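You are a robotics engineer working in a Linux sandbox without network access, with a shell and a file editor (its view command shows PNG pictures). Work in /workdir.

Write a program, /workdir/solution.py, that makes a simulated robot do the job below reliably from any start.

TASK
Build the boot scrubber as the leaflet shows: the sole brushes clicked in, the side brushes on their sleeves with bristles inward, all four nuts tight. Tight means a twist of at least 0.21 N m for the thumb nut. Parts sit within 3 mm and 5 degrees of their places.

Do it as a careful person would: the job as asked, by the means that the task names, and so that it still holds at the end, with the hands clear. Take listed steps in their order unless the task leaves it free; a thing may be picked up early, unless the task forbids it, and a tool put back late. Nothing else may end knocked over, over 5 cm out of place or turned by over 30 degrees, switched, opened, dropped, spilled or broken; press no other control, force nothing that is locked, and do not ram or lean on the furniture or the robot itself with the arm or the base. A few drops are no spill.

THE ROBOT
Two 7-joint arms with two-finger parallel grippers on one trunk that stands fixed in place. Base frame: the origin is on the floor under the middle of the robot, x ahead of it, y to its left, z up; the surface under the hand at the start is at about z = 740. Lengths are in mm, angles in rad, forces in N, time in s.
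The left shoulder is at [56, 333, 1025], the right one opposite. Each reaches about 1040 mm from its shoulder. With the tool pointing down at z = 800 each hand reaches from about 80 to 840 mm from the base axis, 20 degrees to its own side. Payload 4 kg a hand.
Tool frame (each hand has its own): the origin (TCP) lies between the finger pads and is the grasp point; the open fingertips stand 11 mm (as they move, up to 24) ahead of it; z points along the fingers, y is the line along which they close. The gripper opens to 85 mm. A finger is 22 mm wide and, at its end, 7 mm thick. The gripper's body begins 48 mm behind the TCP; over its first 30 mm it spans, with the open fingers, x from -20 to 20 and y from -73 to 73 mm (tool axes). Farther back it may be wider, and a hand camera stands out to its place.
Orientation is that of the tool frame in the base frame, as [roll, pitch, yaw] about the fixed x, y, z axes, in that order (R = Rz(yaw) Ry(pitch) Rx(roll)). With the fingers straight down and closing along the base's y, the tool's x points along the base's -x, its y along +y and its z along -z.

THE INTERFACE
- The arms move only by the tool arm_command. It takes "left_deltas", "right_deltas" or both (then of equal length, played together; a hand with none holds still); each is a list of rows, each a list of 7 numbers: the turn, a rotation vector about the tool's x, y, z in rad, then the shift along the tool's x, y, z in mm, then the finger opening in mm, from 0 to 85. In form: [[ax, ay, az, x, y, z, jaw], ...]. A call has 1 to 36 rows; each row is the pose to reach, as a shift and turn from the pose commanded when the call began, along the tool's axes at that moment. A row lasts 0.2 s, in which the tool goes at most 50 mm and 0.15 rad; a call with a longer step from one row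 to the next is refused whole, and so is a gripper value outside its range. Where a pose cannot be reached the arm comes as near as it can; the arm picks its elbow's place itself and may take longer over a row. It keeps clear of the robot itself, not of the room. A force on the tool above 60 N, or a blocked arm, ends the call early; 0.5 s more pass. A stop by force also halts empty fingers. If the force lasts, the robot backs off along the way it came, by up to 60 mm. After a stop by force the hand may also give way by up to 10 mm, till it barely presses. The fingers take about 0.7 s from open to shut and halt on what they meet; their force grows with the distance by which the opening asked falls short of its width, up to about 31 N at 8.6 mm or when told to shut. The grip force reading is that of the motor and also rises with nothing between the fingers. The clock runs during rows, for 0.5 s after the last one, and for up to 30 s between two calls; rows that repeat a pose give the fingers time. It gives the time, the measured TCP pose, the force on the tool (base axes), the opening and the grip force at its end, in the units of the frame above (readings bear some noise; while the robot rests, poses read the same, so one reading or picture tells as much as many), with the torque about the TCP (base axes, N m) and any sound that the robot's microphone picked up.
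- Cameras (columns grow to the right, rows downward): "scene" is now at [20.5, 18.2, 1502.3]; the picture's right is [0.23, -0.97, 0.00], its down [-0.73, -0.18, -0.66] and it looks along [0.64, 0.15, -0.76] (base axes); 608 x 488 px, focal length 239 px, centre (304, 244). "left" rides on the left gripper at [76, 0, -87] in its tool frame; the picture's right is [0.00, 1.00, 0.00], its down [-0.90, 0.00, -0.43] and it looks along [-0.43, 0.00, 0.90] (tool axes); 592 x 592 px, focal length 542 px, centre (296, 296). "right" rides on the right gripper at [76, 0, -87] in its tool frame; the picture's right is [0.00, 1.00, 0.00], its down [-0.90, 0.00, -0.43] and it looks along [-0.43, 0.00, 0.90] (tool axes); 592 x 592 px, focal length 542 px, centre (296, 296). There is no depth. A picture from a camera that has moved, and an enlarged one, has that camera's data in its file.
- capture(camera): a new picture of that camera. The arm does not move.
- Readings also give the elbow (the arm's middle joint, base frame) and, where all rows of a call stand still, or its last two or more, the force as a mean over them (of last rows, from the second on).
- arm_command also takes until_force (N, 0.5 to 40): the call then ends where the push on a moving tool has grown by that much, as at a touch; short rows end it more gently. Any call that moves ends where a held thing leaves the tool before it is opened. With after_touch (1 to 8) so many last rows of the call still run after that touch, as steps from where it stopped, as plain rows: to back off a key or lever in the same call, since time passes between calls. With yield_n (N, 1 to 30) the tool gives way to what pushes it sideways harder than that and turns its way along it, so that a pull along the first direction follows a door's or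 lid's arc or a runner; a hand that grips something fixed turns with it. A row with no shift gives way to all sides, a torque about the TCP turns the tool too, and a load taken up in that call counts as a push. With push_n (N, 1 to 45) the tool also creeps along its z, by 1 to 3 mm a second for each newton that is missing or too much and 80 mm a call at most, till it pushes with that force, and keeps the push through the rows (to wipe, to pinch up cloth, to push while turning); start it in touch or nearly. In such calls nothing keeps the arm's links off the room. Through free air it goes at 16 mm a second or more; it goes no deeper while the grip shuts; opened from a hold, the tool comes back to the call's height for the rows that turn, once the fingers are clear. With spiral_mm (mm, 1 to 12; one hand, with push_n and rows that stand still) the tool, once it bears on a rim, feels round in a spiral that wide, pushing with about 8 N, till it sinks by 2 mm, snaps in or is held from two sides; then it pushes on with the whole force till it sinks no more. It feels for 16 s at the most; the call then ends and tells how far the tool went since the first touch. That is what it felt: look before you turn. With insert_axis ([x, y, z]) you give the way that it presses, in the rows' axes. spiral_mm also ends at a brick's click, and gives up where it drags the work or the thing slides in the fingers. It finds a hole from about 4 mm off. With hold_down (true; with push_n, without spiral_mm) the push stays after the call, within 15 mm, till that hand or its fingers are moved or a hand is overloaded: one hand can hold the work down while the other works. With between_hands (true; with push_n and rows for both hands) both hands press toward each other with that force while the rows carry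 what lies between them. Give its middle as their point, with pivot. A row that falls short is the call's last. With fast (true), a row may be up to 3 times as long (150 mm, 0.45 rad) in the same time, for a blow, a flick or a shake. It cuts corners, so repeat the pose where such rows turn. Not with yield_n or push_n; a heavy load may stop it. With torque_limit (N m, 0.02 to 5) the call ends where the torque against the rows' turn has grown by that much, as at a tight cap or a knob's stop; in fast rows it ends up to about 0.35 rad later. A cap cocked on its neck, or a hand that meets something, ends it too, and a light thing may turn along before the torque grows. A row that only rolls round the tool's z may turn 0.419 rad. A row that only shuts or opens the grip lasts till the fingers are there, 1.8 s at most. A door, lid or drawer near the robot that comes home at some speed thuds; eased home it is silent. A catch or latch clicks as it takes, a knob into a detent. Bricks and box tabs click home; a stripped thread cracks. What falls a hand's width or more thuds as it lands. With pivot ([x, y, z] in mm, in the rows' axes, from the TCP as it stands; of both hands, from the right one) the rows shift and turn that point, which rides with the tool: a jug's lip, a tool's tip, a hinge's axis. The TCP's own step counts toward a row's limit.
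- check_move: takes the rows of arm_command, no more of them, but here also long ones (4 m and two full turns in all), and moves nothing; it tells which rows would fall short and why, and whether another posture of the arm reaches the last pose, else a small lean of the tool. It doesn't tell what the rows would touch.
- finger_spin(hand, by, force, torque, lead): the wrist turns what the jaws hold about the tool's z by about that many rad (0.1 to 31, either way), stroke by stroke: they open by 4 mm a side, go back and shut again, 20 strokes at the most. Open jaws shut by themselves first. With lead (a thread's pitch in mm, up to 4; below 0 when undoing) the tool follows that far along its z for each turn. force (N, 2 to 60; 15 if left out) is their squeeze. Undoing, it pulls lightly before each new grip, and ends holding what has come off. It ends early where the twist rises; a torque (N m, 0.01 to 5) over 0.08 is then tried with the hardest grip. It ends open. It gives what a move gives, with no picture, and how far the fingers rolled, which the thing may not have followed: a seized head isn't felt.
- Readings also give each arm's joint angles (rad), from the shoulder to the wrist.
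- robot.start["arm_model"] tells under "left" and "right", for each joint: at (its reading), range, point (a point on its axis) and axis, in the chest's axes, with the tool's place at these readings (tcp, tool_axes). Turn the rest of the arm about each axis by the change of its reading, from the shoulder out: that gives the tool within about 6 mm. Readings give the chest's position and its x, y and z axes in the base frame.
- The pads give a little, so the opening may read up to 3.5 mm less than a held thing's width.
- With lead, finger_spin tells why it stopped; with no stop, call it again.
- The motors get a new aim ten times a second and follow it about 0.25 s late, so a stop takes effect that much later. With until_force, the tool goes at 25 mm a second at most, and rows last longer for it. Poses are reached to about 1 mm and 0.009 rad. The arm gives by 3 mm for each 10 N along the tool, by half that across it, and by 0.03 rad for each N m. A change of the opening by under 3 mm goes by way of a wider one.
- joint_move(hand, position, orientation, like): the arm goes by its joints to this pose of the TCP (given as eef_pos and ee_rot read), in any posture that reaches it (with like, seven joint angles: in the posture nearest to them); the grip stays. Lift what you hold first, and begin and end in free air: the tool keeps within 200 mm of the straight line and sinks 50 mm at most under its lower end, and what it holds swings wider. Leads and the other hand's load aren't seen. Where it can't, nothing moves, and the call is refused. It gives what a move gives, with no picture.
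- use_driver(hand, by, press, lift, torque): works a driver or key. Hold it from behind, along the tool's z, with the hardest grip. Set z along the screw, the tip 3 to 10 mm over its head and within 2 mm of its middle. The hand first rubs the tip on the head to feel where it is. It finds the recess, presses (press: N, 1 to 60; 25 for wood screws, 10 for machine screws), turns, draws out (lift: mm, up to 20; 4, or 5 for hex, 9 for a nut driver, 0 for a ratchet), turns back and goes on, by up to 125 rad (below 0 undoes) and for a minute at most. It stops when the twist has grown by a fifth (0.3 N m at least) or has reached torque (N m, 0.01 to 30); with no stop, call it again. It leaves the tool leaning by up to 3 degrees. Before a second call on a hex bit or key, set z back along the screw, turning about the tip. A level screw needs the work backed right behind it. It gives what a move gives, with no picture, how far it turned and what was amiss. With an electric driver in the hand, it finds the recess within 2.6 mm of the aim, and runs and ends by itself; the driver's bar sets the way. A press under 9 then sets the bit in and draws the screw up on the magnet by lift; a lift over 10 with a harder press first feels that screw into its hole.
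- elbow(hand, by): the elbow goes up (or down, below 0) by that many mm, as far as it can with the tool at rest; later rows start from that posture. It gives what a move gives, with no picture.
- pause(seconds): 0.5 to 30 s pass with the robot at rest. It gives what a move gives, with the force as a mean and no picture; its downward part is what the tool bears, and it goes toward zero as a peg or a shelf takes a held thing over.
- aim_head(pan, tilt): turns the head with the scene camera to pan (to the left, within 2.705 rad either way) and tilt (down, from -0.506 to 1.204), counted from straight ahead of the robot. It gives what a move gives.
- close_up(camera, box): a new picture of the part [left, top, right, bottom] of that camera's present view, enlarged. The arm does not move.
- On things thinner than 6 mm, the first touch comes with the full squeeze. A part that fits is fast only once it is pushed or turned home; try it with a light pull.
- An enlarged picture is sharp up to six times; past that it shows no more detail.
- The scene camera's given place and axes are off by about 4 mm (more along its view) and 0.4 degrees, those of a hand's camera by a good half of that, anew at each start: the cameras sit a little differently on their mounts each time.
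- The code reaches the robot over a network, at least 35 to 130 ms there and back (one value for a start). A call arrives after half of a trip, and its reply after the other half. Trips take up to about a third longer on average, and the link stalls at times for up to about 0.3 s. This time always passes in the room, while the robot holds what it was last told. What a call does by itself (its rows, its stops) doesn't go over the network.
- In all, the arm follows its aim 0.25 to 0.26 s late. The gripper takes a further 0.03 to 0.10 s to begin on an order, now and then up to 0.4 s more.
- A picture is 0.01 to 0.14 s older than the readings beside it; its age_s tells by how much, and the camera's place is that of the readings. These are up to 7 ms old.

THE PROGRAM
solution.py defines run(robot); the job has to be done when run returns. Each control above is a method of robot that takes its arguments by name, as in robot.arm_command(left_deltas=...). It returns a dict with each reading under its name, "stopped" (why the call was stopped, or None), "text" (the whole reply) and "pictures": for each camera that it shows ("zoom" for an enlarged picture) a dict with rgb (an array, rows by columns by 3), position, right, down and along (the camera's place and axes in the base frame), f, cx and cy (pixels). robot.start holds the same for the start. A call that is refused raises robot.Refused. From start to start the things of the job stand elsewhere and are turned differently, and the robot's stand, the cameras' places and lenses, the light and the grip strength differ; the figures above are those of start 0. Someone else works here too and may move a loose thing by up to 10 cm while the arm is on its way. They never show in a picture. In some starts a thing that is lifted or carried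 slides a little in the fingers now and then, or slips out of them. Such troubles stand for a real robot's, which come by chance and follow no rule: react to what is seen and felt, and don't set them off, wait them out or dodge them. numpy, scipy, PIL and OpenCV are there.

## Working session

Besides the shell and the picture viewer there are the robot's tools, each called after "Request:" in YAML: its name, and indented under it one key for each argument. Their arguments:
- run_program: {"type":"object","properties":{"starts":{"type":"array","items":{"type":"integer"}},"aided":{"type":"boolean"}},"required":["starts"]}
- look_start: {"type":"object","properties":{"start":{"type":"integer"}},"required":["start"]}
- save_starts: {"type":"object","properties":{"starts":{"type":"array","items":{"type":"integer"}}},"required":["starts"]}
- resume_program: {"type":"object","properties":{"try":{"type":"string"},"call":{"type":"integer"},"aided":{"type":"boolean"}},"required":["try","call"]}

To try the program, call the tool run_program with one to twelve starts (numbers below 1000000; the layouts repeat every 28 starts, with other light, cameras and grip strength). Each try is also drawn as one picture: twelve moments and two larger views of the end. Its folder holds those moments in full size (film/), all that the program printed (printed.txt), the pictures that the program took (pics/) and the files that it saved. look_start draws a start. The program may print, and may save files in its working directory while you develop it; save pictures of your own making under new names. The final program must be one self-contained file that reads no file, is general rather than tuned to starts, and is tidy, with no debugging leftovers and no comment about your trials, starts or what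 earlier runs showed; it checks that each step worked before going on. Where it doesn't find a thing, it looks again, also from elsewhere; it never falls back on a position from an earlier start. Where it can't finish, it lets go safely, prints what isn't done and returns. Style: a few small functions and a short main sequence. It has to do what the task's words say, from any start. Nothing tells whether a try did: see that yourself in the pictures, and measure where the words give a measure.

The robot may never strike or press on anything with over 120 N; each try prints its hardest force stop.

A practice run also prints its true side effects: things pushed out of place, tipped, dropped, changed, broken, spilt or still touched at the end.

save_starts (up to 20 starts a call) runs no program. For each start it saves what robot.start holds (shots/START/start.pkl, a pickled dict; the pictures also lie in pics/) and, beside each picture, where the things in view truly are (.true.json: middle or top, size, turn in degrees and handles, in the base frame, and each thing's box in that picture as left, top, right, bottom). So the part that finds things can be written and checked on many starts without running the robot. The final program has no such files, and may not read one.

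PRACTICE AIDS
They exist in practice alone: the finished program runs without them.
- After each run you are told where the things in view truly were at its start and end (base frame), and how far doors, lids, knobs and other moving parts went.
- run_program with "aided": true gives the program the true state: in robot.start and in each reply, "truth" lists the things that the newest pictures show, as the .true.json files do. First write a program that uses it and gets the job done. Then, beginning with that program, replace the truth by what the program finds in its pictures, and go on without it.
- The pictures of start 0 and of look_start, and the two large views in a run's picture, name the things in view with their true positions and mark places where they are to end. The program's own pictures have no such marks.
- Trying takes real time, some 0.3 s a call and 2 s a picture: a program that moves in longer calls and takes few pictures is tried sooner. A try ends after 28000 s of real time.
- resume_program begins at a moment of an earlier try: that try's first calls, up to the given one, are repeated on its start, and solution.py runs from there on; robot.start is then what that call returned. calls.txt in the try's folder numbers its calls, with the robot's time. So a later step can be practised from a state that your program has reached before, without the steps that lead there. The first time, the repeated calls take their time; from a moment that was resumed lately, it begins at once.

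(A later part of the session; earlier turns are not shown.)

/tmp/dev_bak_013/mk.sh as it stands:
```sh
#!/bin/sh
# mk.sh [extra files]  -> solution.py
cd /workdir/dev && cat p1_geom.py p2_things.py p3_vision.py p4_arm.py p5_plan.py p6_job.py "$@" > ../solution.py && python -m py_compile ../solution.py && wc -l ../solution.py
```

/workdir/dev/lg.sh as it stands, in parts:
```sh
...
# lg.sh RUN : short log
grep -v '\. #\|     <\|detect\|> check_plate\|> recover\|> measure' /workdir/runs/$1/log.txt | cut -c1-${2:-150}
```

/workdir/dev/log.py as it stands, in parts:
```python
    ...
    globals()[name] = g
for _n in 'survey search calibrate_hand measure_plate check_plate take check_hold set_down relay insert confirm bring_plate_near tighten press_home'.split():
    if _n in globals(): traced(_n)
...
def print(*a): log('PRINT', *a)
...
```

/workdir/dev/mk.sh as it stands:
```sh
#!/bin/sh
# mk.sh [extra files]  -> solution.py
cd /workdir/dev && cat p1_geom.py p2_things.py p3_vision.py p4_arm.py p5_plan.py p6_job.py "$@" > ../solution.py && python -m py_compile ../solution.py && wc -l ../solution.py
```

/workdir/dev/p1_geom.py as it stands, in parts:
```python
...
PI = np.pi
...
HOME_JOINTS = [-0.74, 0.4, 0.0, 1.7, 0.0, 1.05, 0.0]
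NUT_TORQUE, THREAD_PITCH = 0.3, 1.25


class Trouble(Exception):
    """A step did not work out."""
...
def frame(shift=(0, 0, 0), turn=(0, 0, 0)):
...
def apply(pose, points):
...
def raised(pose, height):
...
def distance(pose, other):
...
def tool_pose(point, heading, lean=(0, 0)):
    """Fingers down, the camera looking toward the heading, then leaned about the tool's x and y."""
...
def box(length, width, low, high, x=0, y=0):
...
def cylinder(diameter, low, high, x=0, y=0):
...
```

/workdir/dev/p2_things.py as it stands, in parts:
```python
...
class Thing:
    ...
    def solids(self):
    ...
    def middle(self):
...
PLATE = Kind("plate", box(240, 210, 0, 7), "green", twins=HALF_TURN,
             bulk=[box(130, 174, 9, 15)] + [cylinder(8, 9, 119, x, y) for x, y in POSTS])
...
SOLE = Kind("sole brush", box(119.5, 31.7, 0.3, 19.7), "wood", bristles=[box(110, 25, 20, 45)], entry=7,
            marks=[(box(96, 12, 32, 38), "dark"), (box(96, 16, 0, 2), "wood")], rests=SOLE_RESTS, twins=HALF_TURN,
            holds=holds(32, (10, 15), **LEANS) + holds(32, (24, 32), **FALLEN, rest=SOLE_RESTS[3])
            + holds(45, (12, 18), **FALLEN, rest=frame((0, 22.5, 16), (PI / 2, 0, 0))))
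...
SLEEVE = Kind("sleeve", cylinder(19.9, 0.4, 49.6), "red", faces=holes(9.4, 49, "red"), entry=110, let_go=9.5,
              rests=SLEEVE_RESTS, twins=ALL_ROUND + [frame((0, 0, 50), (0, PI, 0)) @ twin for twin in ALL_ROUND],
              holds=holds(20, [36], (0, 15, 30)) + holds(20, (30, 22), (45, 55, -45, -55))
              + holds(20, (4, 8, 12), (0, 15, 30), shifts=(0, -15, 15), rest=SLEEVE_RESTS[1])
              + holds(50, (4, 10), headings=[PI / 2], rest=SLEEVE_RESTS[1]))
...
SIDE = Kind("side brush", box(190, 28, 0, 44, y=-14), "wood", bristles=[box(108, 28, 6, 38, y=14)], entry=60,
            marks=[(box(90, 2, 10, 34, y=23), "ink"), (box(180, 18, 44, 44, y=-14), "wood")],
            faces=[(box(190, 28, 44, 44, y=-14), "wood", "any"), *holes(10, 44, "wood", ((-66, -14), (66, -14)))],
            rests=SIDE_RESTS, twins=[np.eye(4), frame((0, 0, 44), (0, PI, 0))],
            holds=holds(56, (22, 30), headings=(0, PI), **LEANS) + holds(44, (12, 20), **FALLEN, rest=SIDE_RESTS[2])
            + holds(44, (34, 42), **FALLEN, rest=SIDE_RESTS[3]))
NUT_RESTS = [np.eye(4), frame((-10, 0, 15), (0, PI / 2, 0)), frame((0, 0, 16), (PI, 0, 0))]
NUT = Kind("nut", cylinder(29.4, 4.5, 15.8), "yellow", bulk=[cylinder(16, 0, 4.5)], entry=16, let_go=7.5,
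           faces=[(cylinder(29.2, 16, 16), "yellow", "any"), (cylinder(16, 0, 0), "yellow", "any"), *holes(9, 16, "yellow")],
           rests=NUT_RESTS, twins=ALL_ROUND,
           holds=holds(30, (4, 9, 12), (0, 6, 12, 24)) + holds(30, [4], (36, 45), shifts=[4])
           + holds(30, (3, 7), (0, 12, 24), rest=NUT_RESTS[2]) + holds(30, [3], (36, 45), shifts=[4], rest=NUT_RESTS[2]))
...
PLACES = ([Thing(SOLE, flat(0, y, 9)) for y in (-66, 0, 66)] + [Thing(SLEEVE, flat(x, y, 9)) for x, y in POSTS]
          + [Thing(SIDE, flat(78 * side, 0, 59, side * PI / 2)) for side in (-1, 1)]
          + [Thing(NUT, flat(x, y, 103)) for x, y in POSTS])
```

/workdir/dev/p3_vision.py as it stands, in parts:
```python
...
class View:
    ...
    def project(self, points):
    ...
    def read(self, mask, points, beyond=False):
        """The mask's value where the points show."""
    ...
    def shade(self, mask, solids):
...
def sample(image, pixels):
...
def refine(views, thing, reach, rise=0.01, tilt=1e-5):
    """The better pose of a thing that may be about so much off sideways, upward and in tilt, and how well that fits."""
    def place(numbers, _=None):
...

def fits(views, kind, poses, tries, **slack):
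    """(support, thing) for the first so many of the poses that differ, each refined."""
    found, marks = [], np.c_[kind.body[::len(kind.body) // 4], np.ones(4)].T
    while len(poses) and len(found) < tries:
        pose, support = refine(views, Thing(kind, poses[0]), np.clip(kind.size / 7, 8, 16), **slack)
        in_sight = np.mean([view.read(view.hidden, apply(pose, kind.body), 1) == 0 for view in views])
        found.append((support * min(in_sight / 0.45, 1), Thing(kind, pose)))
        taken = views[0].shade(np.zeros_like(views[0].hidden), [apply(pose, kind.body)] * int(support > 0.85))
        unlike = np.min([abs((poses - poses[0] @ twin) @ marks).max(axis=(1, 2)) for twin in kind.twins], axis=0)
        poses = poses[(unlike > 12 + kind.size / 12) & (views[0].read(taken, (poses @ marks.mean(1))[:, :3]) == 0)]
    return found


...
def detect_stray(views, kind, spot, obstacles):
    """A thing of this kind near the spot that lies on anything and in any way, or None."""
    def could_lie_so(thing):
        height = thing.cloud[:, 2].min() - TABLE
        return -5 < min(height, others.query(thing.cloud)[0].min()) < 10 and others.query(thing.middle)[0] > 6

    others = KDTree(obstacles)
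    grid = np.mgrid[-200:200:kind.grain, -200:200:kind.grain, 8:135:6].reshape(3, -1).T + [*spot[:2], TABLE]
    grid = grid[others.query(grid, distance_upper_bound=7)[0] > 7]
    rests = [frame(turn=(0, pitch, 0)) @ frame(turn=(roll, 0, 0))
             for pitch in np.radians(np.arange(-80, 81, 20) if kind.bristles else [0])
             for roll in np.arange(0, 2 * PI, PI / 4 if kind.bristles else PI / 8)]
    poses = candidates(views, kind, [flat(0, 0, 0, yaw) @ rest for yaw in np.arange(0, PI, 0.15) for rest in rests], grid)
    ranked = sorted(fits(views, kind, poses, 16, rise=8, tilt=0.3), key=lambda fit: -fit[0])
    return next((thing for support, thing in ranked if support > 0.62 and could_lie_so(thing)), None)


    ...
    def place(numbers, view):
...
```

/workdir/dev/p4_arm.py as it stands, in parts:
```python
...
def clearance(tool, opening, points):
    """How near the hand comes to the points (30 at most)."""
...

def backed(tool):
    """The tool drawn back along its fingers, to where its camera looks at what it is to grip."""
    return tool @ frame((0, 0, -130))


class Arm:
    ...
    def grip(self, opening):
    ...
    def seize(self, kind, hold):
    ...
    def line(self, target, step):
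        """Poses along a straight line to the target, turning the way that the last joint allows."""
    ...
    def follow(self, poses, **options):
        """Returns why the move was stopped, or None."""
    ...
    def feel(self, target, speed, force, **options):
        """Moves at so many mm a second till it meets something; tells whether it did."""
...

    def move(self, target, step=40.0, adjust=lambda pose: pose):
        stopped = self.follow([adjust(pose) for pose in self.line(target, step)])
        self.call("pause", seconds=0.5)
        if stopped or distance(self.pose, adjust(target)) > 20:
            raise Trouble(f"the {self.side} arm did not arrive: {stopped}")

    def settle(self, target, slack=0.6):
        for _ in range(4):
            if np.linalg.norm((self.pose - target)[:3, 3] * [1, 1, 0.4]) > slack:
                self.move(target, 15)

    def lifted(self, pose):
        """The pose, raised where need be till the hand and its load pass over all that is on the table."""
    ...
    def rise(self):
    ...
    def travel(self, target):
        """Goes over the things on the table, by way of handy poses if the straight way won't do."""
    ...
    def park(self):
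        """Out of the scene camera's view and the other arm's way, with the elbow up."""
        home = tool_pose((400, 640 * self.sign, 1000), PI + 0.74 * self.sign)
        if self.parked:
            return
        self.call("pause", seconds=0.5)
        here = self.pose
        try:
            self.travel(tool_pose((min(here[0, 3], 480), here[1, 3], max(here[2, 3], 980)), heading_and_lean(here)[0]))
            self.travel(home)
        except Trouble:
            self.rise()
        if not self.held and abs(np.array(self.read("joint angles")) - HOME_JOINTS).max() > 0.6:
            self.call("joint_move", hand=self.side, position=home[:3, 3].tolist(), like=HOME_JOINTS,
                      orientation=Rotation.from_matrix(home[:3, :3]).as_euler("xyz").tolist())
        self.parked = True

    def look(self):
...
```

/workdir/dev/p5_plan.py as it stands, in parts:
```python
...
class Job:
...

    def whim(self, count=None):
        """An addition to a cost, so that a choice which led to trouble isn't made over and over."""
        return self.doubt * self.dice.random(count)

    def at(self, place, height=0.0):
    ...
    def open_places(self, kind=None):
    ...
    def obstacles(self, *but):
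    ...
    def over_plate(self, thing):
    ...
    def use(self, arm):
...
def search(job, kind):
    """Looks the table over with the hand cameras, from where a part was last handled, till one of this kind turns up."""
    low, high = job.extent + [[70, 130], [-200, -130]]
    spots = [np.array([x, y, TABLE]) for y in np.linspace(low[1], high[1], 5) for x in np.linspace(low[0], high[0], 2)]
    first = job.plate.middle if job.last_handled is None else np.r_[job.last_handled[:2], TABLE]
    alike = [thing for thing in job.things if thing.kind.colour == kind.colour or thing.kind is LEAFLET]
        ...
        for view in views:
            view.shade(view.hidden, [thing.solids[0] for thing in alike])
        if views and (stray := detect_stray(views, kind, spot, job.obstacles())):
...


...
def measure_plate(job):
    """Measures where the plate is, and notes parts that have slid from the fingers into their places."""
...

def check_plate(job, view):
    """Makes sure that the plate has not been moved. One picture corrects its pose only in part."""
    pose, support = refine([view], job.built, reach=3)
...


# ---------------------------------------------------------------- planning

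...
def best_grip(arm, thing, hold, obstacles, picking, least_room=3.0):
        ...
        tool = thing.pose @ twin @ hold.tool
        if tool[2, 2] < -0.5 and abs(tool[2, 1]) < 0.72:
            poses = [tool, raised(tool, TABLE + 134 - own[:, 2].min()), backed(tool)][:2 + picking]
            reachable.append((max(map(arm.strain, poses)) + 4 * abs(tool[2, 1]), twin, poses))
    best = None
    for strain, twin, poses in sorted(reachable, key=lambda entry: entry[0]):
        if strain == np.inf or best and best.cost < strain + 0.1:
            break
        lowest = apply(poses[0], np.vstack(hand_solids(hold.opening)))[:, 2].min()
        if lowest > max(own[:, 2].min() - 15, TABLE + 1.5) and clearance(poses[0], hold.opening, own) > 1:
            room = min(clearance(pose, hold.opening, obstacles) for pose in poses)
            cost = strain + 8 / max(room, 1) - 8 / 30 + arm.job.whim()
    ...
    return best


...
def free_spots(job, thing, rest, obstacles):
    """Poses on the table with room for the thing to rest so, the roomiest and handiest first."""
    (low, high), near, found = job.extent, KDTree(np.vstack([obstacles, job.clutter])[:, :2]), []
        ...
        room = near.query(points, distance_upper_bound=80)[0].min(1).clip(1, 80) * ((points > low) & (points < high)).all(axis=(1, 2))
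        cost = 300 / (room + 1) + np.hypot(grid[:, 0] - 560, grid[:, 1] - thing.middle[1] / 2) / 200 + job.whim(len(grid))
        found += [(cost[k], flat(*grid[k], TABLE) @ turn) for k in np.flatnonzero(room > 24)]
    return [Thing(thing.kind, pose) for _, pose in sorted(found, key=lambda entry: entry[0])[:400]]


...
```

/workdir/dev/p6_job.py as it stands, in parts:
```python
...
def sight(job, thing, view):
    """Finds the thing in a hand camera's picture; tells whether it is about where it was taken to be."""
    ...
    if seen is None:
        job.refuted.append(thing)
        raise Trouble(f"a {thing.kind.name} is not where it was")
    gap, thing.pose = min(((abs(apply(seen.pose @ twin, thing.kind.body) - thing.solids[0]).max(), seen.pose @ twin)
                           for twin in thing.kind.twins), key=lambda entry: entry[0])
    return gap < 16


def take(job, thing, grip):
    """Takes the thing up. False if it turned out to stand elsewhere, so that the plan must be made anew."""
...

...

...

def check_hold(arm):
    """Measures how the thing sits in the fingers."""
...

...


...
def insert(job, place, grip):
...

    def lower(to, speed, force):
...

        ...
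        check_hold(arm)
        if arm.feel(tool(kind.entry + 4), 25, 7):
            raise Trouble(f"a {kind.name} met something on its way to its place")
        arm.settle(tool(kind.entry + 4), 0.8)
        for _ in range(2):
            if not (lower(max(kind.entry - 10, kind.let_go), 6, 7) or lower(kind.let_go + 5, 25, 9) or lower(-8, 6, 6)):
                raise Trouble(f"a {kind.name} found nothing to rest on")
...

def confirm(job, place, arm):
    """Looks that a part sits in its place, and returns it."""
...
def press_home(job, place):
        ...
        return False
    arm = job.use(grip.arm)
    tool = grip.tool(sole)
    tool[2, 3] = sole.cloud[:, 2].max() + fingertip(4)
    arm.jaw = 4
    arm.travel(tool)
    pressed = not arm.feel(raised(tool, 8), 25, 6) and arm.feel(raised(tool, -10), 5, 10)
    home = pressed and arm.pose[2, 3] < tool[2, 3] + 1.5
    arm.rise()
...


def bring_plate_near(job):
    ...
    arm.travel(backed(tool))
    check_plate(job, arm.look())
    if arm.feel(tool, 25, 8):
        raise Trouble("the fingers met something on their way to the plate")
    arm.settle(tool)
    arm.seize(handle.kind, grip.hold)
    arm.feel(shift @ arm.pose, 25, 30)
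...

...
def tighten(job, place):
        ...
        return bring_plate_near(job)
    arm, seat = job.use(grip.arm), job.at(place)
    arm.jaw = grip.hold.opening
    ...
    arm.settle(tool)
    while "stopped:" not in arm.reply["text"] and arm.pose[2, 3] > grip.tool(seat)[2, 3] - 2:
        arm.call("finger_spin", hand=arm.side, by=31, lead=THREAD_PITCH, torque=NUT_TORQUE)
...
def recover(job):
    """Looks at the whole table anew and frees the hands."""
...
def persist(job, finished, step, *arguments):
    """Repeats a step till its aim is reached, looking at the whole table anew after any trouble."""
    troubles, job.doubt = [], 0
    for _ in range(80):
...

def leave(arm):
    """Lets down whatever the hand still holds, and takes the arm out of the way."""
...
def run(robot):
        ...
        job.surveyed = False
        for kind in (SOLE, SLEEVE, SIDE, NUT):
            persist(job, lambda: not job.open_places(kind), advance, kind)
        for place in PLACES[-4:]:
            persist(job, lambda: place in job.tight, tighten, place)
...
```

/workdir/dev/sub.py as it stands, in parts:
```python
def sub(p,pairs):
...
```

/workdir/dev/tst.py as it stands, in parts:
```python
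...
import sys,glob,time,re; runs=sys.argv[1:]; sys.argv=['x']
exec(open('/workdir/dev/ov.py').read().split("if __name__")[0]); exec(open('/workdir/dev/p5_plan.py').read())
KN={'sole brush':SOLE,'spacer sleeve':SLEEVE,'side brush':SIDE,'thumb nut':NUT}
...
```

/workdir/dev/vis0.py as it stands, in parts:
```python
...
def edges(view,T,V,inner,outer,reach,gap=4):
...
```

```bash
cd /workdir && cat dev/sub.py && cp -r dev /tmp/dev_bak_017 && python - <<'E'
exec(open('dev/sub.py').read())
sub('p1_geom.py',[("NUT_TORQUE, THREAD_PITCH = 0.3, 1.25\n","NUT_TORQUE, THREAD_PITCH = 0.3, 1.25\nPATIENCE = 2400    # seconds for one part\n")])
sub('p3_vision.py',[
("def fits(views, kind, poses, tries, **slack):",
'''def likeness(view, sole):
    """How well wood and bristles lie in the picture as they would for that sole brush; about 1 for the right pose."""
    block, bristles, around = (view.shade(np.zeros_like(view.hidden), [solid]) > view.hidden
                               for solid in (*sole.solids, apply(sole.pose, box(128, 48, -8, 53))))
    if (view.pose[:3, 3] - apply(sole.pose, (0, 0, 20))) @ sole.pose[:3, 2] < 0:
        bristles &= ~block
    dark, wood = view.colours["dark"], view.colours["wood"]
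    agreed, shown = np.where(bristles, dark, block & wood & ~dark), (block | bristles | dark | wood) & around
    return agreed.sum() / (0.69 * shown.sum() + 1)


def true_side_up(view, nut):
    """The pose of a nut that lies flat, turned over if need be: its top is smooth, and its foot has a hub."""
    upright = nut.pose[2, 2] > 0
    rings = np.stack([cylinder(diameter, 16 * upright, 0)[:36] for diameter in range(13, 24)])
    shades = sample(view.rgb.sum(2), view.project(apply(nut.pose, rings)))
    smooth = np.median(np.ptp(shades, axis=0) / shades.mean(0)) < 0.1
    return nut.pose if smooth == upright else nut.pose @ NUT_RESTS[2]


def fits(views, kind, poses, tries, **slack):'''),
('''        found.append((support * min(in_sight / 0.45, 1), Thing(kind, pose)))
''','''        if kind is SOLE:
            support *= np.median([likeness(view, Thing(kind, pose)) for view in views]) ** 2
        found.append((support * min(in_sight / 0.45, 1), Thing(kind, pose)))
'''),
('''    ranked = sorted(fits(views, kind, poses, 16, rise=8, tilt=0.3), key=lambda fit: -fit[0])
''','''    ranked = [fit for up in (1, 0, -1) for fit in fits(views, kind, poses[poses[:, 2, 2].round() == up], 7, rise=8, tilt=0.3)]
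    ranked.sort(key=lambda fit: -fit[0])
'''),
])
sub('p4_arm.py',[
('''    def move(self, target, step=40.0, adjust=lambda pose: pose):
        stopped = self.follow([adjust(pose) for pose in self.line(target, step)])
''','''    def move(self, target, step=40.0, adjust=lambda pose: pose, **options):
        stopped = self.follow([adjust(pose) for pose in self.line(target, step)], **options)
'''),
('''raise Trouble(f"the {self.side} arm did not arrive: {stopped}")''','''raise Trouble(f"the {self.side} hand was held up on its way")'''),
('''    def settle(self, target, slack=0.6):
        for _ in range(4):
''','''    def reach(self, target, slack=0.6):
        """Goes the last stretch slowly, ready to stop at a touch, and corrects what is left."""
        if distance(self.pose, target) > 10:
            self.move(target, 5, until_force=8)
        for _ in range(4):
'''),
('''        """Out of the scene camera's view and the other arm's way, with the elbow up."""
        home = tool_pose((400, 640 * self.sign, 1000), PI + 0.74 * self.sign)
''','''        """Out of the scene camera's view and the other arm's way, with the elbow up. A load stays over the table."""
        x, y = (500, 440) if self.held else (400, 640)
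        home = tool_pose((x, y * self.sign, 1000), PI + 0.74 * self.sign)
'''),
('''def backed(tool):
    """The tool drawn back along its fingers, to where its camera looks at what it is to grip."""
    return tool @ frame((0, 0, -130))
''','''def backed(tool, back=130):
    """The tool drawn back along its fingers, by default to where its camera looks at what it is to grip."""
    return tool @ frame((0, 0, -back))


def room_on_way(tool, opening, points):
    """The hand's least clearance as it comes in along its fingers."""
    return min(clearance(backed(tool, back), opening, points) for back in range(0, 131 if tool[2, 2] > -0.999 else 1, 26))
'''),
])
sub('p5_plan.py',[
('''            view.shade(view.hidden, [thing.solids[0] for thing in alike])''',
 '''            view.shade(view.hidden, [solid for thing in alike for solid in thing.solids[:1 + (thing.kind is SIDE)]])'''),
(('def check_plate(job, view):','# ---------------------------------------------------------------- planning'),
'''def plate_unmoved(job, view):
    """Tells whether the picture shows the plate where it was. One picture corrects its pose only in part."""
    pose, support = refine([view], job.built, reach=3)
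    unmoved = support > 0.5 and abs(apply(pose, PLATE.body) - job.plate.solids[0]).max() < 2.5
    job.plate.pose[:2, 3] += unmoved * (pose - job.plate.pose)[:2, 3] / 5
    return unmoved


'''),
("abs(tool[2, 1]) < 0.72:","abs(tool[2, 1]) < (0.62 if picking else 0.72):"),
("reachable.append((max(map(arm.strain, poses)) + 4 * abs(tool[2, 1]), twin, poses))","reachable.append((max(map(arm.strain, poses)) + 4 * abs(tool[2, 1]), twin, tool))"),
("for strain, twin, poses in sorted(reachable","for strain, twin, tool in sorted(reachable"),
("lowest = apply(poses[0], np.vstack","lowest = apply(tool, np.vstack"),
("clearance(poses[0], hold.opening, own) > 1:","clearance(tool, hold.opening, own) > 1:"),
("room = min(clearance(pose, hold.opening, obstacles) for pose in poses)","room = (room_on_way if picking else clearance)(tool, hold.opening, obstacles)"),
('''        cost = 300 / (room + 1) + np.hypot(grid[:, 0] - 560, grid[:, 1] - thing.middle[1] / 2) / 200 + job.whim(len(grid))
''','''        cost = 300 / (room + 1) + np.hypot(grid[:, 0] - 560, grid[:, 1] - thing.middle[1] / 2) / 200 + job.whim(len(grid))
        cost += (140 - np.c_[grid - low, high - grid].min(1)).clip(0) / 30
'''),
('''"""Poses on the table with room for the thing to rest so, the roomiest and handiest first."""''','''"""Poses on the table with room for the thing to rest so; first the roomy and handy ones, far from the edges."""'''),
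])
sub('p6_job.py',[
('''        job.refuted.append(thing)
        raise Trouble(f"a {thing.kind.name} is not where it was")
''','''        raise Trouble(f"a {thing.kind.name} is not where it was")
    if thing.kind is NUT and abs(seen.pose[2, 2]) > 0.9:
        seen.pose = true_side_up(view, seen)
'''),
(('def take(job, thing, grip):','def check_hold(arm):'),
'''def close_in(job, thing, grip):
    """Brings the open fingers round the thing. False if it turned out to lie so that the plan must be made anew."""
    arm = job.use(grip.arm)
    arm.jaw, job.last_handled = grip.hold.opening, thing.middle
    arm.travel(backed(grip.tool(thing)))
    arm.reach(backed(grip.tool(thing)), 5)
    first = arm.look()
    if not sight(job, thing, first) or room_on_way(grip.tool(thing), arm.jaw, job.obstacles(thing)) < 0.5:
        return False
    arm.reach(backed(grip.tool(thing), 50), 5)
    pose, support = refine([first, arm.look()], thing, reach=3, rise=3)
    if support < 0.5:
        raise Trouble(f"a {thing.kind.name} is not where it was")
    thing.pose = pose
    for back in (42, 0):
        arm.reach(backed(grip.tool(thing), back), 1.2)
    return True


def take(job, thing, grip):
    """Takes the thing up; tells whether it did. If that leads to trouble, the thing is in doubt from then on."""
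    arm, kind = grip.arm, thing.kind
    job.refuted.append(thing)
    there = close_in(job, thing, grip)
    if there:
        arm.seize(kind, grip.hold)
    job.refuted.remove(thing)
    if not there:
        return False
    job.loose.remove(thing)
    arm.held, arm.hold = Thing(kind, np.linalg.inv(grip.hold.tool)), grip.hold
    if job.over_plate(thing) and arm.feel(arm.lifted(arm.pose), 25, 10, yield_n=3):
        arm.grip(grip.hold.opening)
        raise Trouble(f"a {kind.name} is caught on the scrubber")
    arm.rise()
    return True


'''),
('''        if arm.feel(tool(kind.entry + 4), 25, 7):
            raise Trouble(f"a {kind.name} met something on its way to its place")
        arm.settle(tool(kind.entry + 4), 0.8)
''','''        arm.reach(tool(kind.entry + 4), 0.8)
'''),
("or lower(-8, 6, 6)):","or lower(kind.let_go - 6, 6, 6)):"),
('''    check_plate(job, view)
    return part''','''    if not plate_unmoved(job, view):
        measure_plate(job)
    return part'''),
('''    check_plate(job, arm.look())
    if arm.feel(tool, 25, 8):
        raise Trouble("the fingers met something on their way to the plate")
    arm.settle(tool)
''','''    if not plate_unmoved(job, arm.look()):
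        raise Trouble("the plate is not where it was")
    arm.reach(tool)
'''),
(('''    arm, seat = job.use(grip.arm), job.at(place)''','''    while "stopped:" not in'''),
'''    arm = job.use(grip.arm)
    arm.jaw = grip.hold.opening
    nut, seat = confirm(job, place, arm), job.at(place)
    tool = raised(grip.tool(seat), np.clip(nut.middle[2] - seat.middle[2], 0, NUT.let_go - 1))
    job.use(arm).travel(tool)
    arm.reach(tool)
'''),
(('''    troubles, job.doubt = [], 0''','''def leave(arm):'''),
'''    troubles, job.doubt, deadline = [], 0, job.clock() + PATIENCE
    while not finished():
        if job.clock() > deadline:
            raise Trouble("the job is not getting on")
        try:
            step(job, *arguments) if job.surveyed else recover(job)
        except Trouble as trouble:
            print("trouble:", trouble)
            troubles.append(str(trouble))
            job.surveyed, job.doubt = False, min(troubles.count(str(trouble)), 4)


'''),
('''        for kind in (SOLE, SLEEVE, SIDE, NUT):
            persist(job, lambda: not job.open_places(kind), advance, kind)
''','''        for count, place in enumerate(PLACES):
            persist(job, lambda: len(job.filled) > count, advance, place.kind)
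'''),
])
sub('p5_plan.py',[("    def whim(self, count=None):",'''    def clock(self):
        return self.robot.pause(seconds=0.5)["clock"]

    def whim(self, count=None):''')])
E
sed -i 's/check_plate take/plate_unmoved take/' dev/log.py; sed -i 's/> check_plate/> plate_unmoved/' dev/lg.sh; grep -n "settle\|check_plate" dev/p*.py; dev/mk.sh log.py notight.py; cat dev/tf.py dev/tpa.sh dev/tst.py dev/ts.py
```

```text
def sub(p,pairs):
    p='/workdir/dev/'+p; s=open(p).read()
    for a,b in pairs:
        if isinstance(a,tuple):
            i=s.index(a[0]); j=s.index(a[1],i) if a[1] else len(s); s=s[:i]+b+s[j:]
        else:
            assert a in s,(p,a); s=s.replace(a,b)
    open(p,'w').write(s)
1379 ../solution.py
"""tf.py seed n [kind]: planner on random fallen states"""
import sys; A=sys.argv[1:]; sys.argv=['x']
exec(open('/workdir/dev/tp.py').read().split("if __name__")[0])
import copy as cp
ORD=(SOLE,SLEEVE,SIDE,NUT)
def fallen(seed,want=None):
    rng=np.random.default_rng(seed); s=int(rng.choice([k for k in range(28) if k not in(16,26)])); job=make(s)
    kind=ORD[want] if want is not None else ORD[rng.choice(4,p=[.35,.2,.25,.2])]
    while plate_strain(job,job.plate.pose)==np.inf: bring_plate_near(job)
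    n=[p for p in PLACES if p.kind is kind]; k=PLACES.index(n[0])+rng.integers(len(n))
    for p in PLACES[:k]: job.filled.append(p); job.loose.remove(next(t for t in job.loose if t.kind is p.kind))
    th=[t for t in job.loose if t.kind is kind]; th=th[rng.integers(len(th))]; near=KDTree(job.obstacles(th)); home=th.middle[:2].copy()
    mode=rng.random()<.3
    for _ in range(300):
        r=rng.choice(len(kind.rests),p={SOLE:[.3,.05,.55,.1],SLEEVE:[.1,.9],SIDE:[.5,.02,.3,.18],NUT:[.5,0,.5]}[kind])
        xy=(job.plate.middle[:2]+rng.normal(size=2)*60) if mode else home+rng.normal(size=2)*45
        th.pose=flat(*xy,TABLE,rng.random()*6.28)@kind.rests[r]
        if job.over_plate(th): th.pose=raised(th.pose,rng.choice([9,16,55]) if kind.bristles else 9.1)
        c=th.cloud
        if near.query(c)[0].min()>(1.5 if mode else 4) and th.middle[0]>job.extent[0,0] and abs(th.middle[1])<620 and c[:,0].max()<job.fence+70: break
    return job,kind,th,f"{seed} L{s} {kind.name[:4]} r{r} {th.middle} y{np.degrees(np.arctan2(th.pose[1,0],th.pose[0,0])):.0f} {'PLATE'+str(apply(np.linalg.inv(job.plate.pose),th.middle)[:2]) if job.over_plate(th) else ''} filled{k}"
if __name__=='__main__' and A:
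  for seed in range(int(A[0]),int(A[0])+int(A[1])):
    job,kind,th,txt=fallen(seed,int(A[2]) if A[2:] else None); out.clear(); t=time.time()
    try:
        for _ in range(16):
            if job.open_places(kind): advance(job,kind)
        if job.open_places(kind): out.append('TROUBLE loop')
    except Trouble as e: out.append(f'TROUBLE {e}')
    print(txt,f'{time.time()-t:.0f}s |',*out,flush=True)
#!/bin/sh
cd /workdir; (python dev/tp.py $(seq 0 13) > /tmp/a.txt 2>&1 & python dev/tp.py $(seq 14 27) > /tmp/b.txt 2>&1; wait); cat /tmp/a.txt /tmp/b.txt | sed 's/\. */ /g; s/\[ */[/g; s/ \]/]/g; s/ [LR]:[a-z][a-z]/./g' > /tmp/plans.txt
"""tst.py run[:firstid]...: re-run the stray detections of logged runs against the truth"""
import sys,glob,time,re; runs=sys.argv[1:]; sys.argv=['x']
exec(open('/workdir/dev/ov.py').read().split("if __name__")[0]); exec(open('/workdir/dev/p5_plan.py').read())
KN={'sole brush':SOLE,'spacer sleeve':SLEEVE,'side brush':SIDE,'thumb nut':NUT}
MID={SOLE:(0,0,22.5),SLEEVE:(0,0,25),SIDE:(0,0,22),NUT:(0,0,8)}
for spec in runs:
    run,*only=spec.split(':'); lines=open(f'/workdir/runs/{run}/log.txt').read().split('\n')
    F=pickle.load(open(f'/workdir/runs/{run}/fits.pkl','rb'))
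    for k,l in enumerate(lines):
        m=re.search(r'stray (.*?) \[([\d, ]+)\]',l)
        if not m: continue
        ids=eval('['+m[2]+']'); kind=KINDS[m[1]]
        if only and str(ids[0]) not in only[0].split(','): continue
        views=[getview(run,i) for i in ids]
        try:
            d=pickle.load(open(f'/workdir/runs/{run}/stray{ids[0]}.pkl','rb')); spot,obs=d['spot'],d['obs']
            for v,h in zip(views,d['hidden']): v.hidden=h
        except FileNotFoundError:
            sv=max(f['ids'][0] for f in F if f['kind']=='leaflet' and f['ids'][0]<ids[0]); best=lambda n:Thing(KINDS[n],max([f for f in F if f['kind']==n and f['ids']==[sv] and f['det']],key=lambda f:f['sup'])['poses'][0])
            things=[best(n) for n in('plate','leaflet','peg board')]
            things+=[Thing(KN[t['name']],flat(*t['centre'][:2],t['foot_top_z'][0],np.radians(t['yaw']))) for t in getview(run,sv).d['truth'] if t['name'] in KN and t['tilt']==0]
            obs=np.vstack([t.cloud for t in things]); spot=np.mean([apply(v.pose,(0,-60,400)) for v in views],axis=0)
            for v in views: v.shade(v.hidden,[t.solids[0] for t in things if t.kind.colour==kind.colour or t.kind is LEAFLET])
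        t0=time.time(); S=[]; _f=fits
        def fits(*a,**k): r=_f(*a,**k); S.extend(round(float(s),2) for s,_ in r); return r
        th=detect_stray(views,kind,spot,obs); fits=_f
        T={tuple(t['centre']):t['tilt'] for v in views for t in v.d['truth'] if KN.get(t['name']) is kind and np.linalg.norm(t['centre']-spot)<260}
        print(run,ids,f'{time.time()-t0:.0f}s',th and (apply(th.pose,MID[kind]).round(),round(np.degrees(np.arccos(th.pose[2,2])))),sorted(S)[::-1][:4],'truth',T,flush=True)
        if th: sheet([cv2.resize(draw(v,[(kind,th.pose)]),(400,400)) for v in views],'ov',4)
"""ts.py run...: find_parts on the saved survey views; prints what disagrees with the truth"""
import sys,glob,time; runs=sys.argv[1:]; sys.argv=['x']
exec(open('/workdir/dev/ov.py').read().split("if __name__")[0]); exec(open('/workdir/dev/p5_plan.py').read())
KN={'sole brush':SOLE,'spacer sleeve':SLEEVE,'side brush':SIDE,'thumb nut':NUT}
MID={SOLE:(0,0,22.5),SLEEVE:(0,0,25),SIDE:(0,0,22),NUT:(0,0,8)}
def rank(t): return int(np.argmin([min(np.linalg.norm((r@w)[2,:3]-t.pose[2,:3]) for w in t.kind.twins) for r in t.kind.rests]))
for spec in runs:
    run,ids=spec.split(':')
    F=pickle.load(open(f'/workdir/runs/{run}/fits.pkl','rb'))
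    for i in map(int,ids.split(',')):
        v=getview(run,i); v.pose=[f for f in F if f['ids']==[i]][-1]['cams'][0]; t0=time.time()
        job=Job.__new__(Job); job.arms=[]; job.loose=[]; job.refuted=[]; job.filled=[]
        job.plate=detect(v,PLATE,WORK_AREA,1,1.)[0]; job.fixtures=detect(v,LEAFLET,WORK_AREA,1,.1)+detect(v,BOARD,WORK_AREA,1,.1)
        find_parts(job,v); T=[t for t in v.d['truth'] if t['name'] in KN]; out=[]
        for th in job.loose:
            m=apply(th.pose,MID[th.kind]); e=min([np.linalg.norm(m-t['centre']) for t in T if KN[t['name']] is th.kind],default=999)
            if e>7 or rank(th): out.append(f'{th.kind.name[:4]}{m.round()}r{rank(th)}e{e:.0f}')
        miss=[(t['name'][:8],t['centre'],t['tilt']) for t in T if not any(np.linalg.norm(apply(th.pose,MID[th.kind])-t['centre'])<20 for th in job.loose)]
        print(run,i,f'{time.time()-t0:.0f}s',len(job.fixtures),len(job.loose),*out,'MISS' if miss else '',*miss,flush=True)
```

```bash
cd /workdir && python - <<'E'
exec(open('dev/sub.py').read())
sub('p6_job.py',[("    if not plate_unmoved(job, arm.look()):\n        raise","    if not plate_unmoved(job, arm.look()) and not job.doubt:\n        raise")])
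E
dev/mk.sh log.py notight.py; (python dev/tst.py 017_start10:25,39,51,62,86,110,272,309 017_start21:70 016_start18:41,49 > /tmp/t1.txt 2>&1 &  python dev/thv.py 017_start10 017_start21 017_start26 016_start4 > /tmp/t2.txt 2>&1; python dev/ts.py 017_start21:26,33,77 017_start10:32,59 017_start26:22 015_start0:2 >> /tmp/t2.txt 2>&1; wait); cat /tmp/t1.txt /tmp/t2.txt | cut -c1-250
```

```text
1379 ../solution.py
017_start10 [25, 26, 27, 28] 35s (array([431.,  75., 765.]), 100) [0.84, 0.82, 0.82, 0.74] truth {(430.0, 75.0, 761.0): 113}
017_start10 [39, 40, 41, 42] 33s (array([429.,  75., 760.]), 112) [1.12, 0.82, 0.78, 0.69] truth {(430.0, 75.0, 761.0): 113, (699.0, 120.0, 756.0): 97}
017_start10 [51, 52, 53, 54] 32s (array([430.,  75., 761.]), 116) [1.05, 1.02, 0.97, 0.6] truth {(430.0, 75.0, 761.0): 113, (699.0, 120.0, 756.0): 97}
017_start10 [62, 63, 64, 65] 19s (array([893., 420., 755.]), 92) [0.66, 0.44, 0.44, 0.39] truth {(891.0, 419.0, 756.0): 97}
017_start10 [86, 87, 88, 89] 27s (array([430.,  75., 761.]), 113) [1.1, 0.73, 0.7, 0.66] truth {(430.0, 75.0, 761.0): 113, (699.0, 120.0, 756.0): 97}
017_start10 [110, 111, 112, 113] 14s (array([899., 422., 755.]), 96) [1.13, 0.85, 0.34, 0.32] truth {(899.0, 422.0, 756.0): 97}
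017_start10 [272, 273, 274, 275] 17s None [0.6, 0.57, 0.53, 0.51] truth {(917.0, 427.0, 756.0): 97}
017_start10 [309, 310, 311, 312] 19s None [0.59, 0.51, 0.5, 0.44] truth {(917.0, 427.0, 756.0): 97}
017_start21 [70, 71, 72, 73] 39s (array([666., 188., 754.]), 97) [1.6, 1.6, 0.33, 0.31] truth {(667.0, 188.0, 756.0): 97, (518.0, 18.0, 772.0): 0, (584.0, 11.0, 772.0): 0}
016_start18 [41, 42, 43, 44] 30s (array([891., 252., 755.]), 96) [1.65, 1.25, 0.47, 0.47] truth {(891.0, 252.0, 756.0): 97}
016_start18 [49, 50, 51, 52] 28s (array([891., 252., 756.]), 96) [1.64, 0.97, 0.42, 0.42] truth {(891.0, 252.0, 756.0): 97}
017_start10 19 
  v55 sole brush e1 r2 [699.0, 120.0, 756.0] tilt 97   
  v94 sole brush e1 r2 [699.0, 120.0, 756.0] tilt 97   
  v95 sole brush e2 r2 [699.0, 120.0, 756.0] tilt 97   
  v97 sole brush e2 r1 [656.0, 314.0, 799.0] tilt 99   
  v103 sole brush e1 r2 [891.0, 419.0, 756.0] tilt 97   
  v104 sole brush e1 r2 [891.0, 419.0, 756.0] tilt 97   
  v114 sole brush e1 r2 [899.0, 422.0, 756.0] tilt 97   
  v155 sole brush e2 r2 [899.0, 422.0, 756.0] tilt 97   
  v193 sole brush e1 r2 [917.0, 427.0, 756.0] tilt 97   
  v230 sole brush e1 r2 [917.0, 427.0, 756.0] tilt 97   
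  v267 sole brush e1 r2 [917.0, 427.0, 756.0] tilt 97   
  v304 sole brush e1 r2 [917.0, 427.0, 756.0] tilt 97   
  v329 sole brush NONE [430.0, 75.0, 761.0] tilt 113 
  v358 sole brush e1 r2 [917.0, 427.0, 756.0] tilt 97   
  v367 sole brush e1 r2 [917.0, 427.0, 756.0] tilt 97  
017_start21 38 
  v29 sole brush e1 r2 [666.0, 233.0, 756.0] tilt 97   
  v36 sole brush e1 r2 [666.0, 233.0, 756.0] tilt 97   
  v37 sole brush e1 r2 [666.0, 233.0, 756.0] tilt 97   
  v39 sole brush e1 r1 [685.0, 244.0, 799.0] tilt 99   
  v45 sole brush e0 r3 [650.0, 218.0, 762.0] tilt 180   
  v51 sole brush e1 r2 [667.0, 188.0, 756.0] tilt 97   
  v58 sole brush e1 r1 [381.0, 189.0, 799.0] tilt 99   
  v64 sole brush e1 r2 [667.0, 188.0, 756.0] tilt 97   
  v74 sole brush e1 r2 [667.0, 188.0, 756.0] tilt 97   
  v80 sole brush e1 r2 [685.0, 172.0, 756.0] tilt 97   
  v81 sole brush e1 r2 [685.0, 172.0, 756.0] tilt 97   
  v83 sole brush e1 r1 [388.0, 93.0, 799.0] tilt 99   
  v103 sleeve e1 r1 [501.0, 184.0, 750.0] tilt 90   
  v105 sleeve e2 r1 [446.0, 477.0, 750.0] tilt 90   
  v111 sleeve e1 r1 [611.0, 218.0, 750.0] tilt 90   
  v135 side brush e1 r3 [593.0, 44.0, 822.0] tilt 90   
  v137 side brush e27 r1 [638.0, 250.0, 835.0] tilt 90 FALSE [[626.0, 226.0, 835.0]] 
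  v172 nut e3 r1 [380.0, 22.0, 754.0] tilt 90  
017_start26 35 
  v25 sole brush e4 r2 [568.0, -139.0, 759.0] tilt 85   
  v28 sole brush e2 r1 [725.0, -555.0, 799.0] tilt 99   
  v77 sole brush e1 r2 [705.0, -623.0, 756.0] tilt 97   
  v78 sole brush e1 r2 [705.0, -623.0, 756.0] tilt 97   
  v79 sole brush e1 r2 [705.0, -623.0, 756.0] tilt 97   
  v85 sole brush e1 r3 [685.0, -558.0, 762.0] tilt 180   
  v87 sole brush e2 r1 [530.0, -647.0, 799.0] tilt 99   
  v103 sleeve e6 r0 [494.0, -40.0, 774.0] tilt 0   
  v107 sleeve e6 r0 [588.0, 277.0, 773.0] tilt 0   
  v119 sleeve e7 r0 [560.0, 298.0, 773.0] tilt 0   
  v125 sleeve e4 r1 [481.0, 346.0, 750.0] tilt 90  
016_start4 10 
  v62 sole brush e2 r2 [641.0, 431.0, 759.0] tilt 97  
017_start21 26 23s 2 12 slee[443. 479. 750.]r1e4 sole[664. 234. 756.]r2e3 MISS ('sole bru', [508.0, 8.0, 772.0], 0)
017_start21 33 26s 2 12 slee[443. 479. 750.]r1e3 sole[706. -29. 756.]r2e4 sole[663. 233. 756.]r2e3 MISS ('sole bru', [508.0, 8.0, 772.0], 0)
017_start21 77 26s 2 11 slee[443. 479. 750.]r1e3 sole[684. 172. 756.]r2e2 MISS ('sole bru', [518.0, 18.0, 772.0], 0) ('sole bru', [584.0, 11.0, 772.0], 0)
017_start10 32 26s 2 12 sole[698. 119. 756.]r2e2 MISS ('sole bru', [430.0, 75.0, 761.0], 113)
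017_start10 59 26s 2 12 sole[698. 119. 756.]r2e2 sole[863. 405. 762.]r3e32 MISS ('sole bru', [430.0, 75.0, 761.0], 113) ('sole bru', [891.0, 419.0, 756.0], 97)
017_start26 22 25s 2 13 slee[592. 281. 765.]r0e10 slee[479. 347. 750.]r1e2 sole[ 568. -140.  756.]r2e4 
015_start0 2 23s 2 13 slee[345. 181. 765.]r0e7 slee[603. 230. 765.]r0e9 slee[662. 176. 765.]r0e9 slee[323. 407. 765.]r0e8 side[ 446. -294.  762.]r0e8 side[ 560. -134.  762.]r0e8 sole[481. 411. 762.]r0e8 sole[476. 546. 762.]r0e9 sole[375. 359. 762.]r0
```

```bash
cd /workdir && cp /tmp/plans.txt /tmp/plans_old.txt; time dev/tpa.sh; cut -c1-230 /tmp/plans.txt
```

```text
0 1s 1 [-549 707].............
1 2s 1 [-703 549].. L[8 0]->sole[568 122]... R[0 30]->slee[568 122]. L[0 30]->slee[568 122].. R[8 -0]->side[568 147].....
2 3s 2 [-703 546]...... L->slee[557 72].. R[0 24]->side[632 -403].....
3 3s 2 [-724 538].. L[16 0]->sole[505 151].... L[0 15]->slee[530 151]...... R[0 24]->nut[555 151].
4 13s 1 [-646 599] L->sole[713 504] L->sole[563 -121] PULL[-64 80].. L[0 36]->sole[613 -121].... L[0 15]->slee[738 254].. R->side[563 -146].. R[0 24]->nut[613 -146]. R[0 12]->nut[588 -121]. R[0 12]->nut[588 -121].
5 5s 1 [-559 697].. L[0 12]->sole[585 316].... L[0 15]->slee[585 316].. R[-16 0]->side[485 -159]... R->nut[535 -84]. R->nut[585 -109].
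6 5s 2 [-557 686] PULL[-64 16]............ R[0 6]->nut[554 -107].
7 1s 1 [-639 599].............
8 3s 1 [-684 564].. R[0 24]->sole[556 116]... L->slee[581 66]. L->slee[581 91].. R[8 0]->side[581 91].... R[0 12]->nut[581 66].
9 2s 1 [-602 658]............ L[0 12]->nut[489 -177].
10 1s 1 [-565 696].. L[16 0]->sole[688 285].......... R[0 6]->nut[538 -165].
11 2s 1 [-761 489]...... L[0 15]->slee[563 114].. R[0 24]->side[563 89].... R[0 36]->nut[563 -361].
12 5s 1 [-606 655] PULL[-48 32]........ R->side[494 -206]... R[0 6]->nut[519 -156]. R[0 6]->nut[519 -156].
13 1s 2 [-541 710]...... L[0 45]->slee[571 259]..... R[0 12]->nut[571 -166]. R[0 12]->nut[571 -166].
14 2s 1 [-718 543]..... L[0 15]->slee[569 107]. L[0 30]->slee[569 107].. R[8 -0]->side[669 82].... R[0 12]->nut[669 -243].
15 4s 1 [-627 645]...... L->slee[467 223].. R[8 0]->side[567 -202]... R[0 24]->nut[567 -177]. R[0 12]->nut[567 248].
16 1s 1 [-761 486].. R[0 12]->sole[731 -436].... L[0 15]->slee[656 14]... TROUBLE search
17 2s 1 [-597 657].. L[0 24]->sole[658 253].......... R->nut[508 -197].
18 2s 1 [-709 539].. L[-16 0]->sole[548 141].... L[0 45]->slee[523 166]...... R[0 12]->nut[548 141].
19 5s 1 [-709 545] PULL[-32 16].. L[8 0]->sole[576 116]... L->slee[576 116]. R[0 30]->slee[576 116].... R[0 6]->nut[601 -309]. R[0 24]->nut[601 141]. R[0 6]->nut[601 -309].
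20 1s 2 [-709 539]...... L->slee[552 141]..... R[0 24]->nut[552 -259]. R[0 12]->nut[552 -259].
21 2s 1 [-606 652].. L[0 36]->sole[678 219].... L[0 45]->slee[478 219]...... R[0 24]->nut[503 -206].
22 12s 1 [-633 601] L->side[548 492] L->nut[498 -208] PULL[-144 16].. L[0 24]->sole[548 242].... L->slee[498 192]...... R[0 12]->nut[573 192].
23 1s 1 [-720 535]...... L->slee[549 155]...... R[0 12]->nut[549 155].
24 2s 2 [-598 654]...... L[0 45]->slee[485 202]...... R->nut[460 -223].
25 4s 2 [-558 700] PULL[-80 32]............ R[0 12]->nut[516 -133].
26 5s 1 [-695 548] R->sole[705 -545] PULL[-112 -48]..... L->slee[605 80]. L[0 55]->slee[605 80]... TROUBLE search
27 1s 1 [-564 692]........... L[0 6]->nut[633 236]. R[0 6]->nut[558 -189].
real	0m52.312s
user	1m39.629s
sys	0m1.873s
```

```bash
cd /workdir && (timeout 560 python dev/tf.py 0 70 > /tmp/a.txt 2>&1 & timeout 560 python dev/tf.py 100 70 > /tmp/b.txt 2>&1; wait); cat /tmp/a.txt /tmp/b.txt | wc -l; grep -h "TROUBLE\|Error" /tmp/a.txt /tmp/b.txt | cut -c1-200
```

```text
140
12 L15 nut r0 [515.  85. 759.] y-122 PLATE[-48. -97.] filled10 1s | TROUBLE no hand can get at a nut
19 L15 nut r0 [524.  72. 759.] y-166 PLATE[-34. -88.] filled10 2s | TROUBLE no hand can get at a nut
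55 L27 nut r0 [421.  52. 759.] y-107 PLATE[-75.  -3.] filled12 2s | TROUBLE no hand can get at a nut
57 L1 slee r1 [886. 126. 750.] y-99  filled5 0s | R[ 0. 30.]->slee[568. 122.] R:sl TROUBLE no hand can get at a sleeve
112 L5 nut r0 [715.  49. 750.] y94  filled9 2s | R:nu L:nu R->nut[ 585. -109.] L:nu TROUBLE no hand can get at a nut
118 L10 nut r2 [545. 152. 755.] y-63 PLATE[-82.  -3.] filled12 1s | TROUBLE no hand can get at a nut
```

```bash
cd /workdir && dev/mk.sh log.py
```

```text
1378 ../solution.py
```

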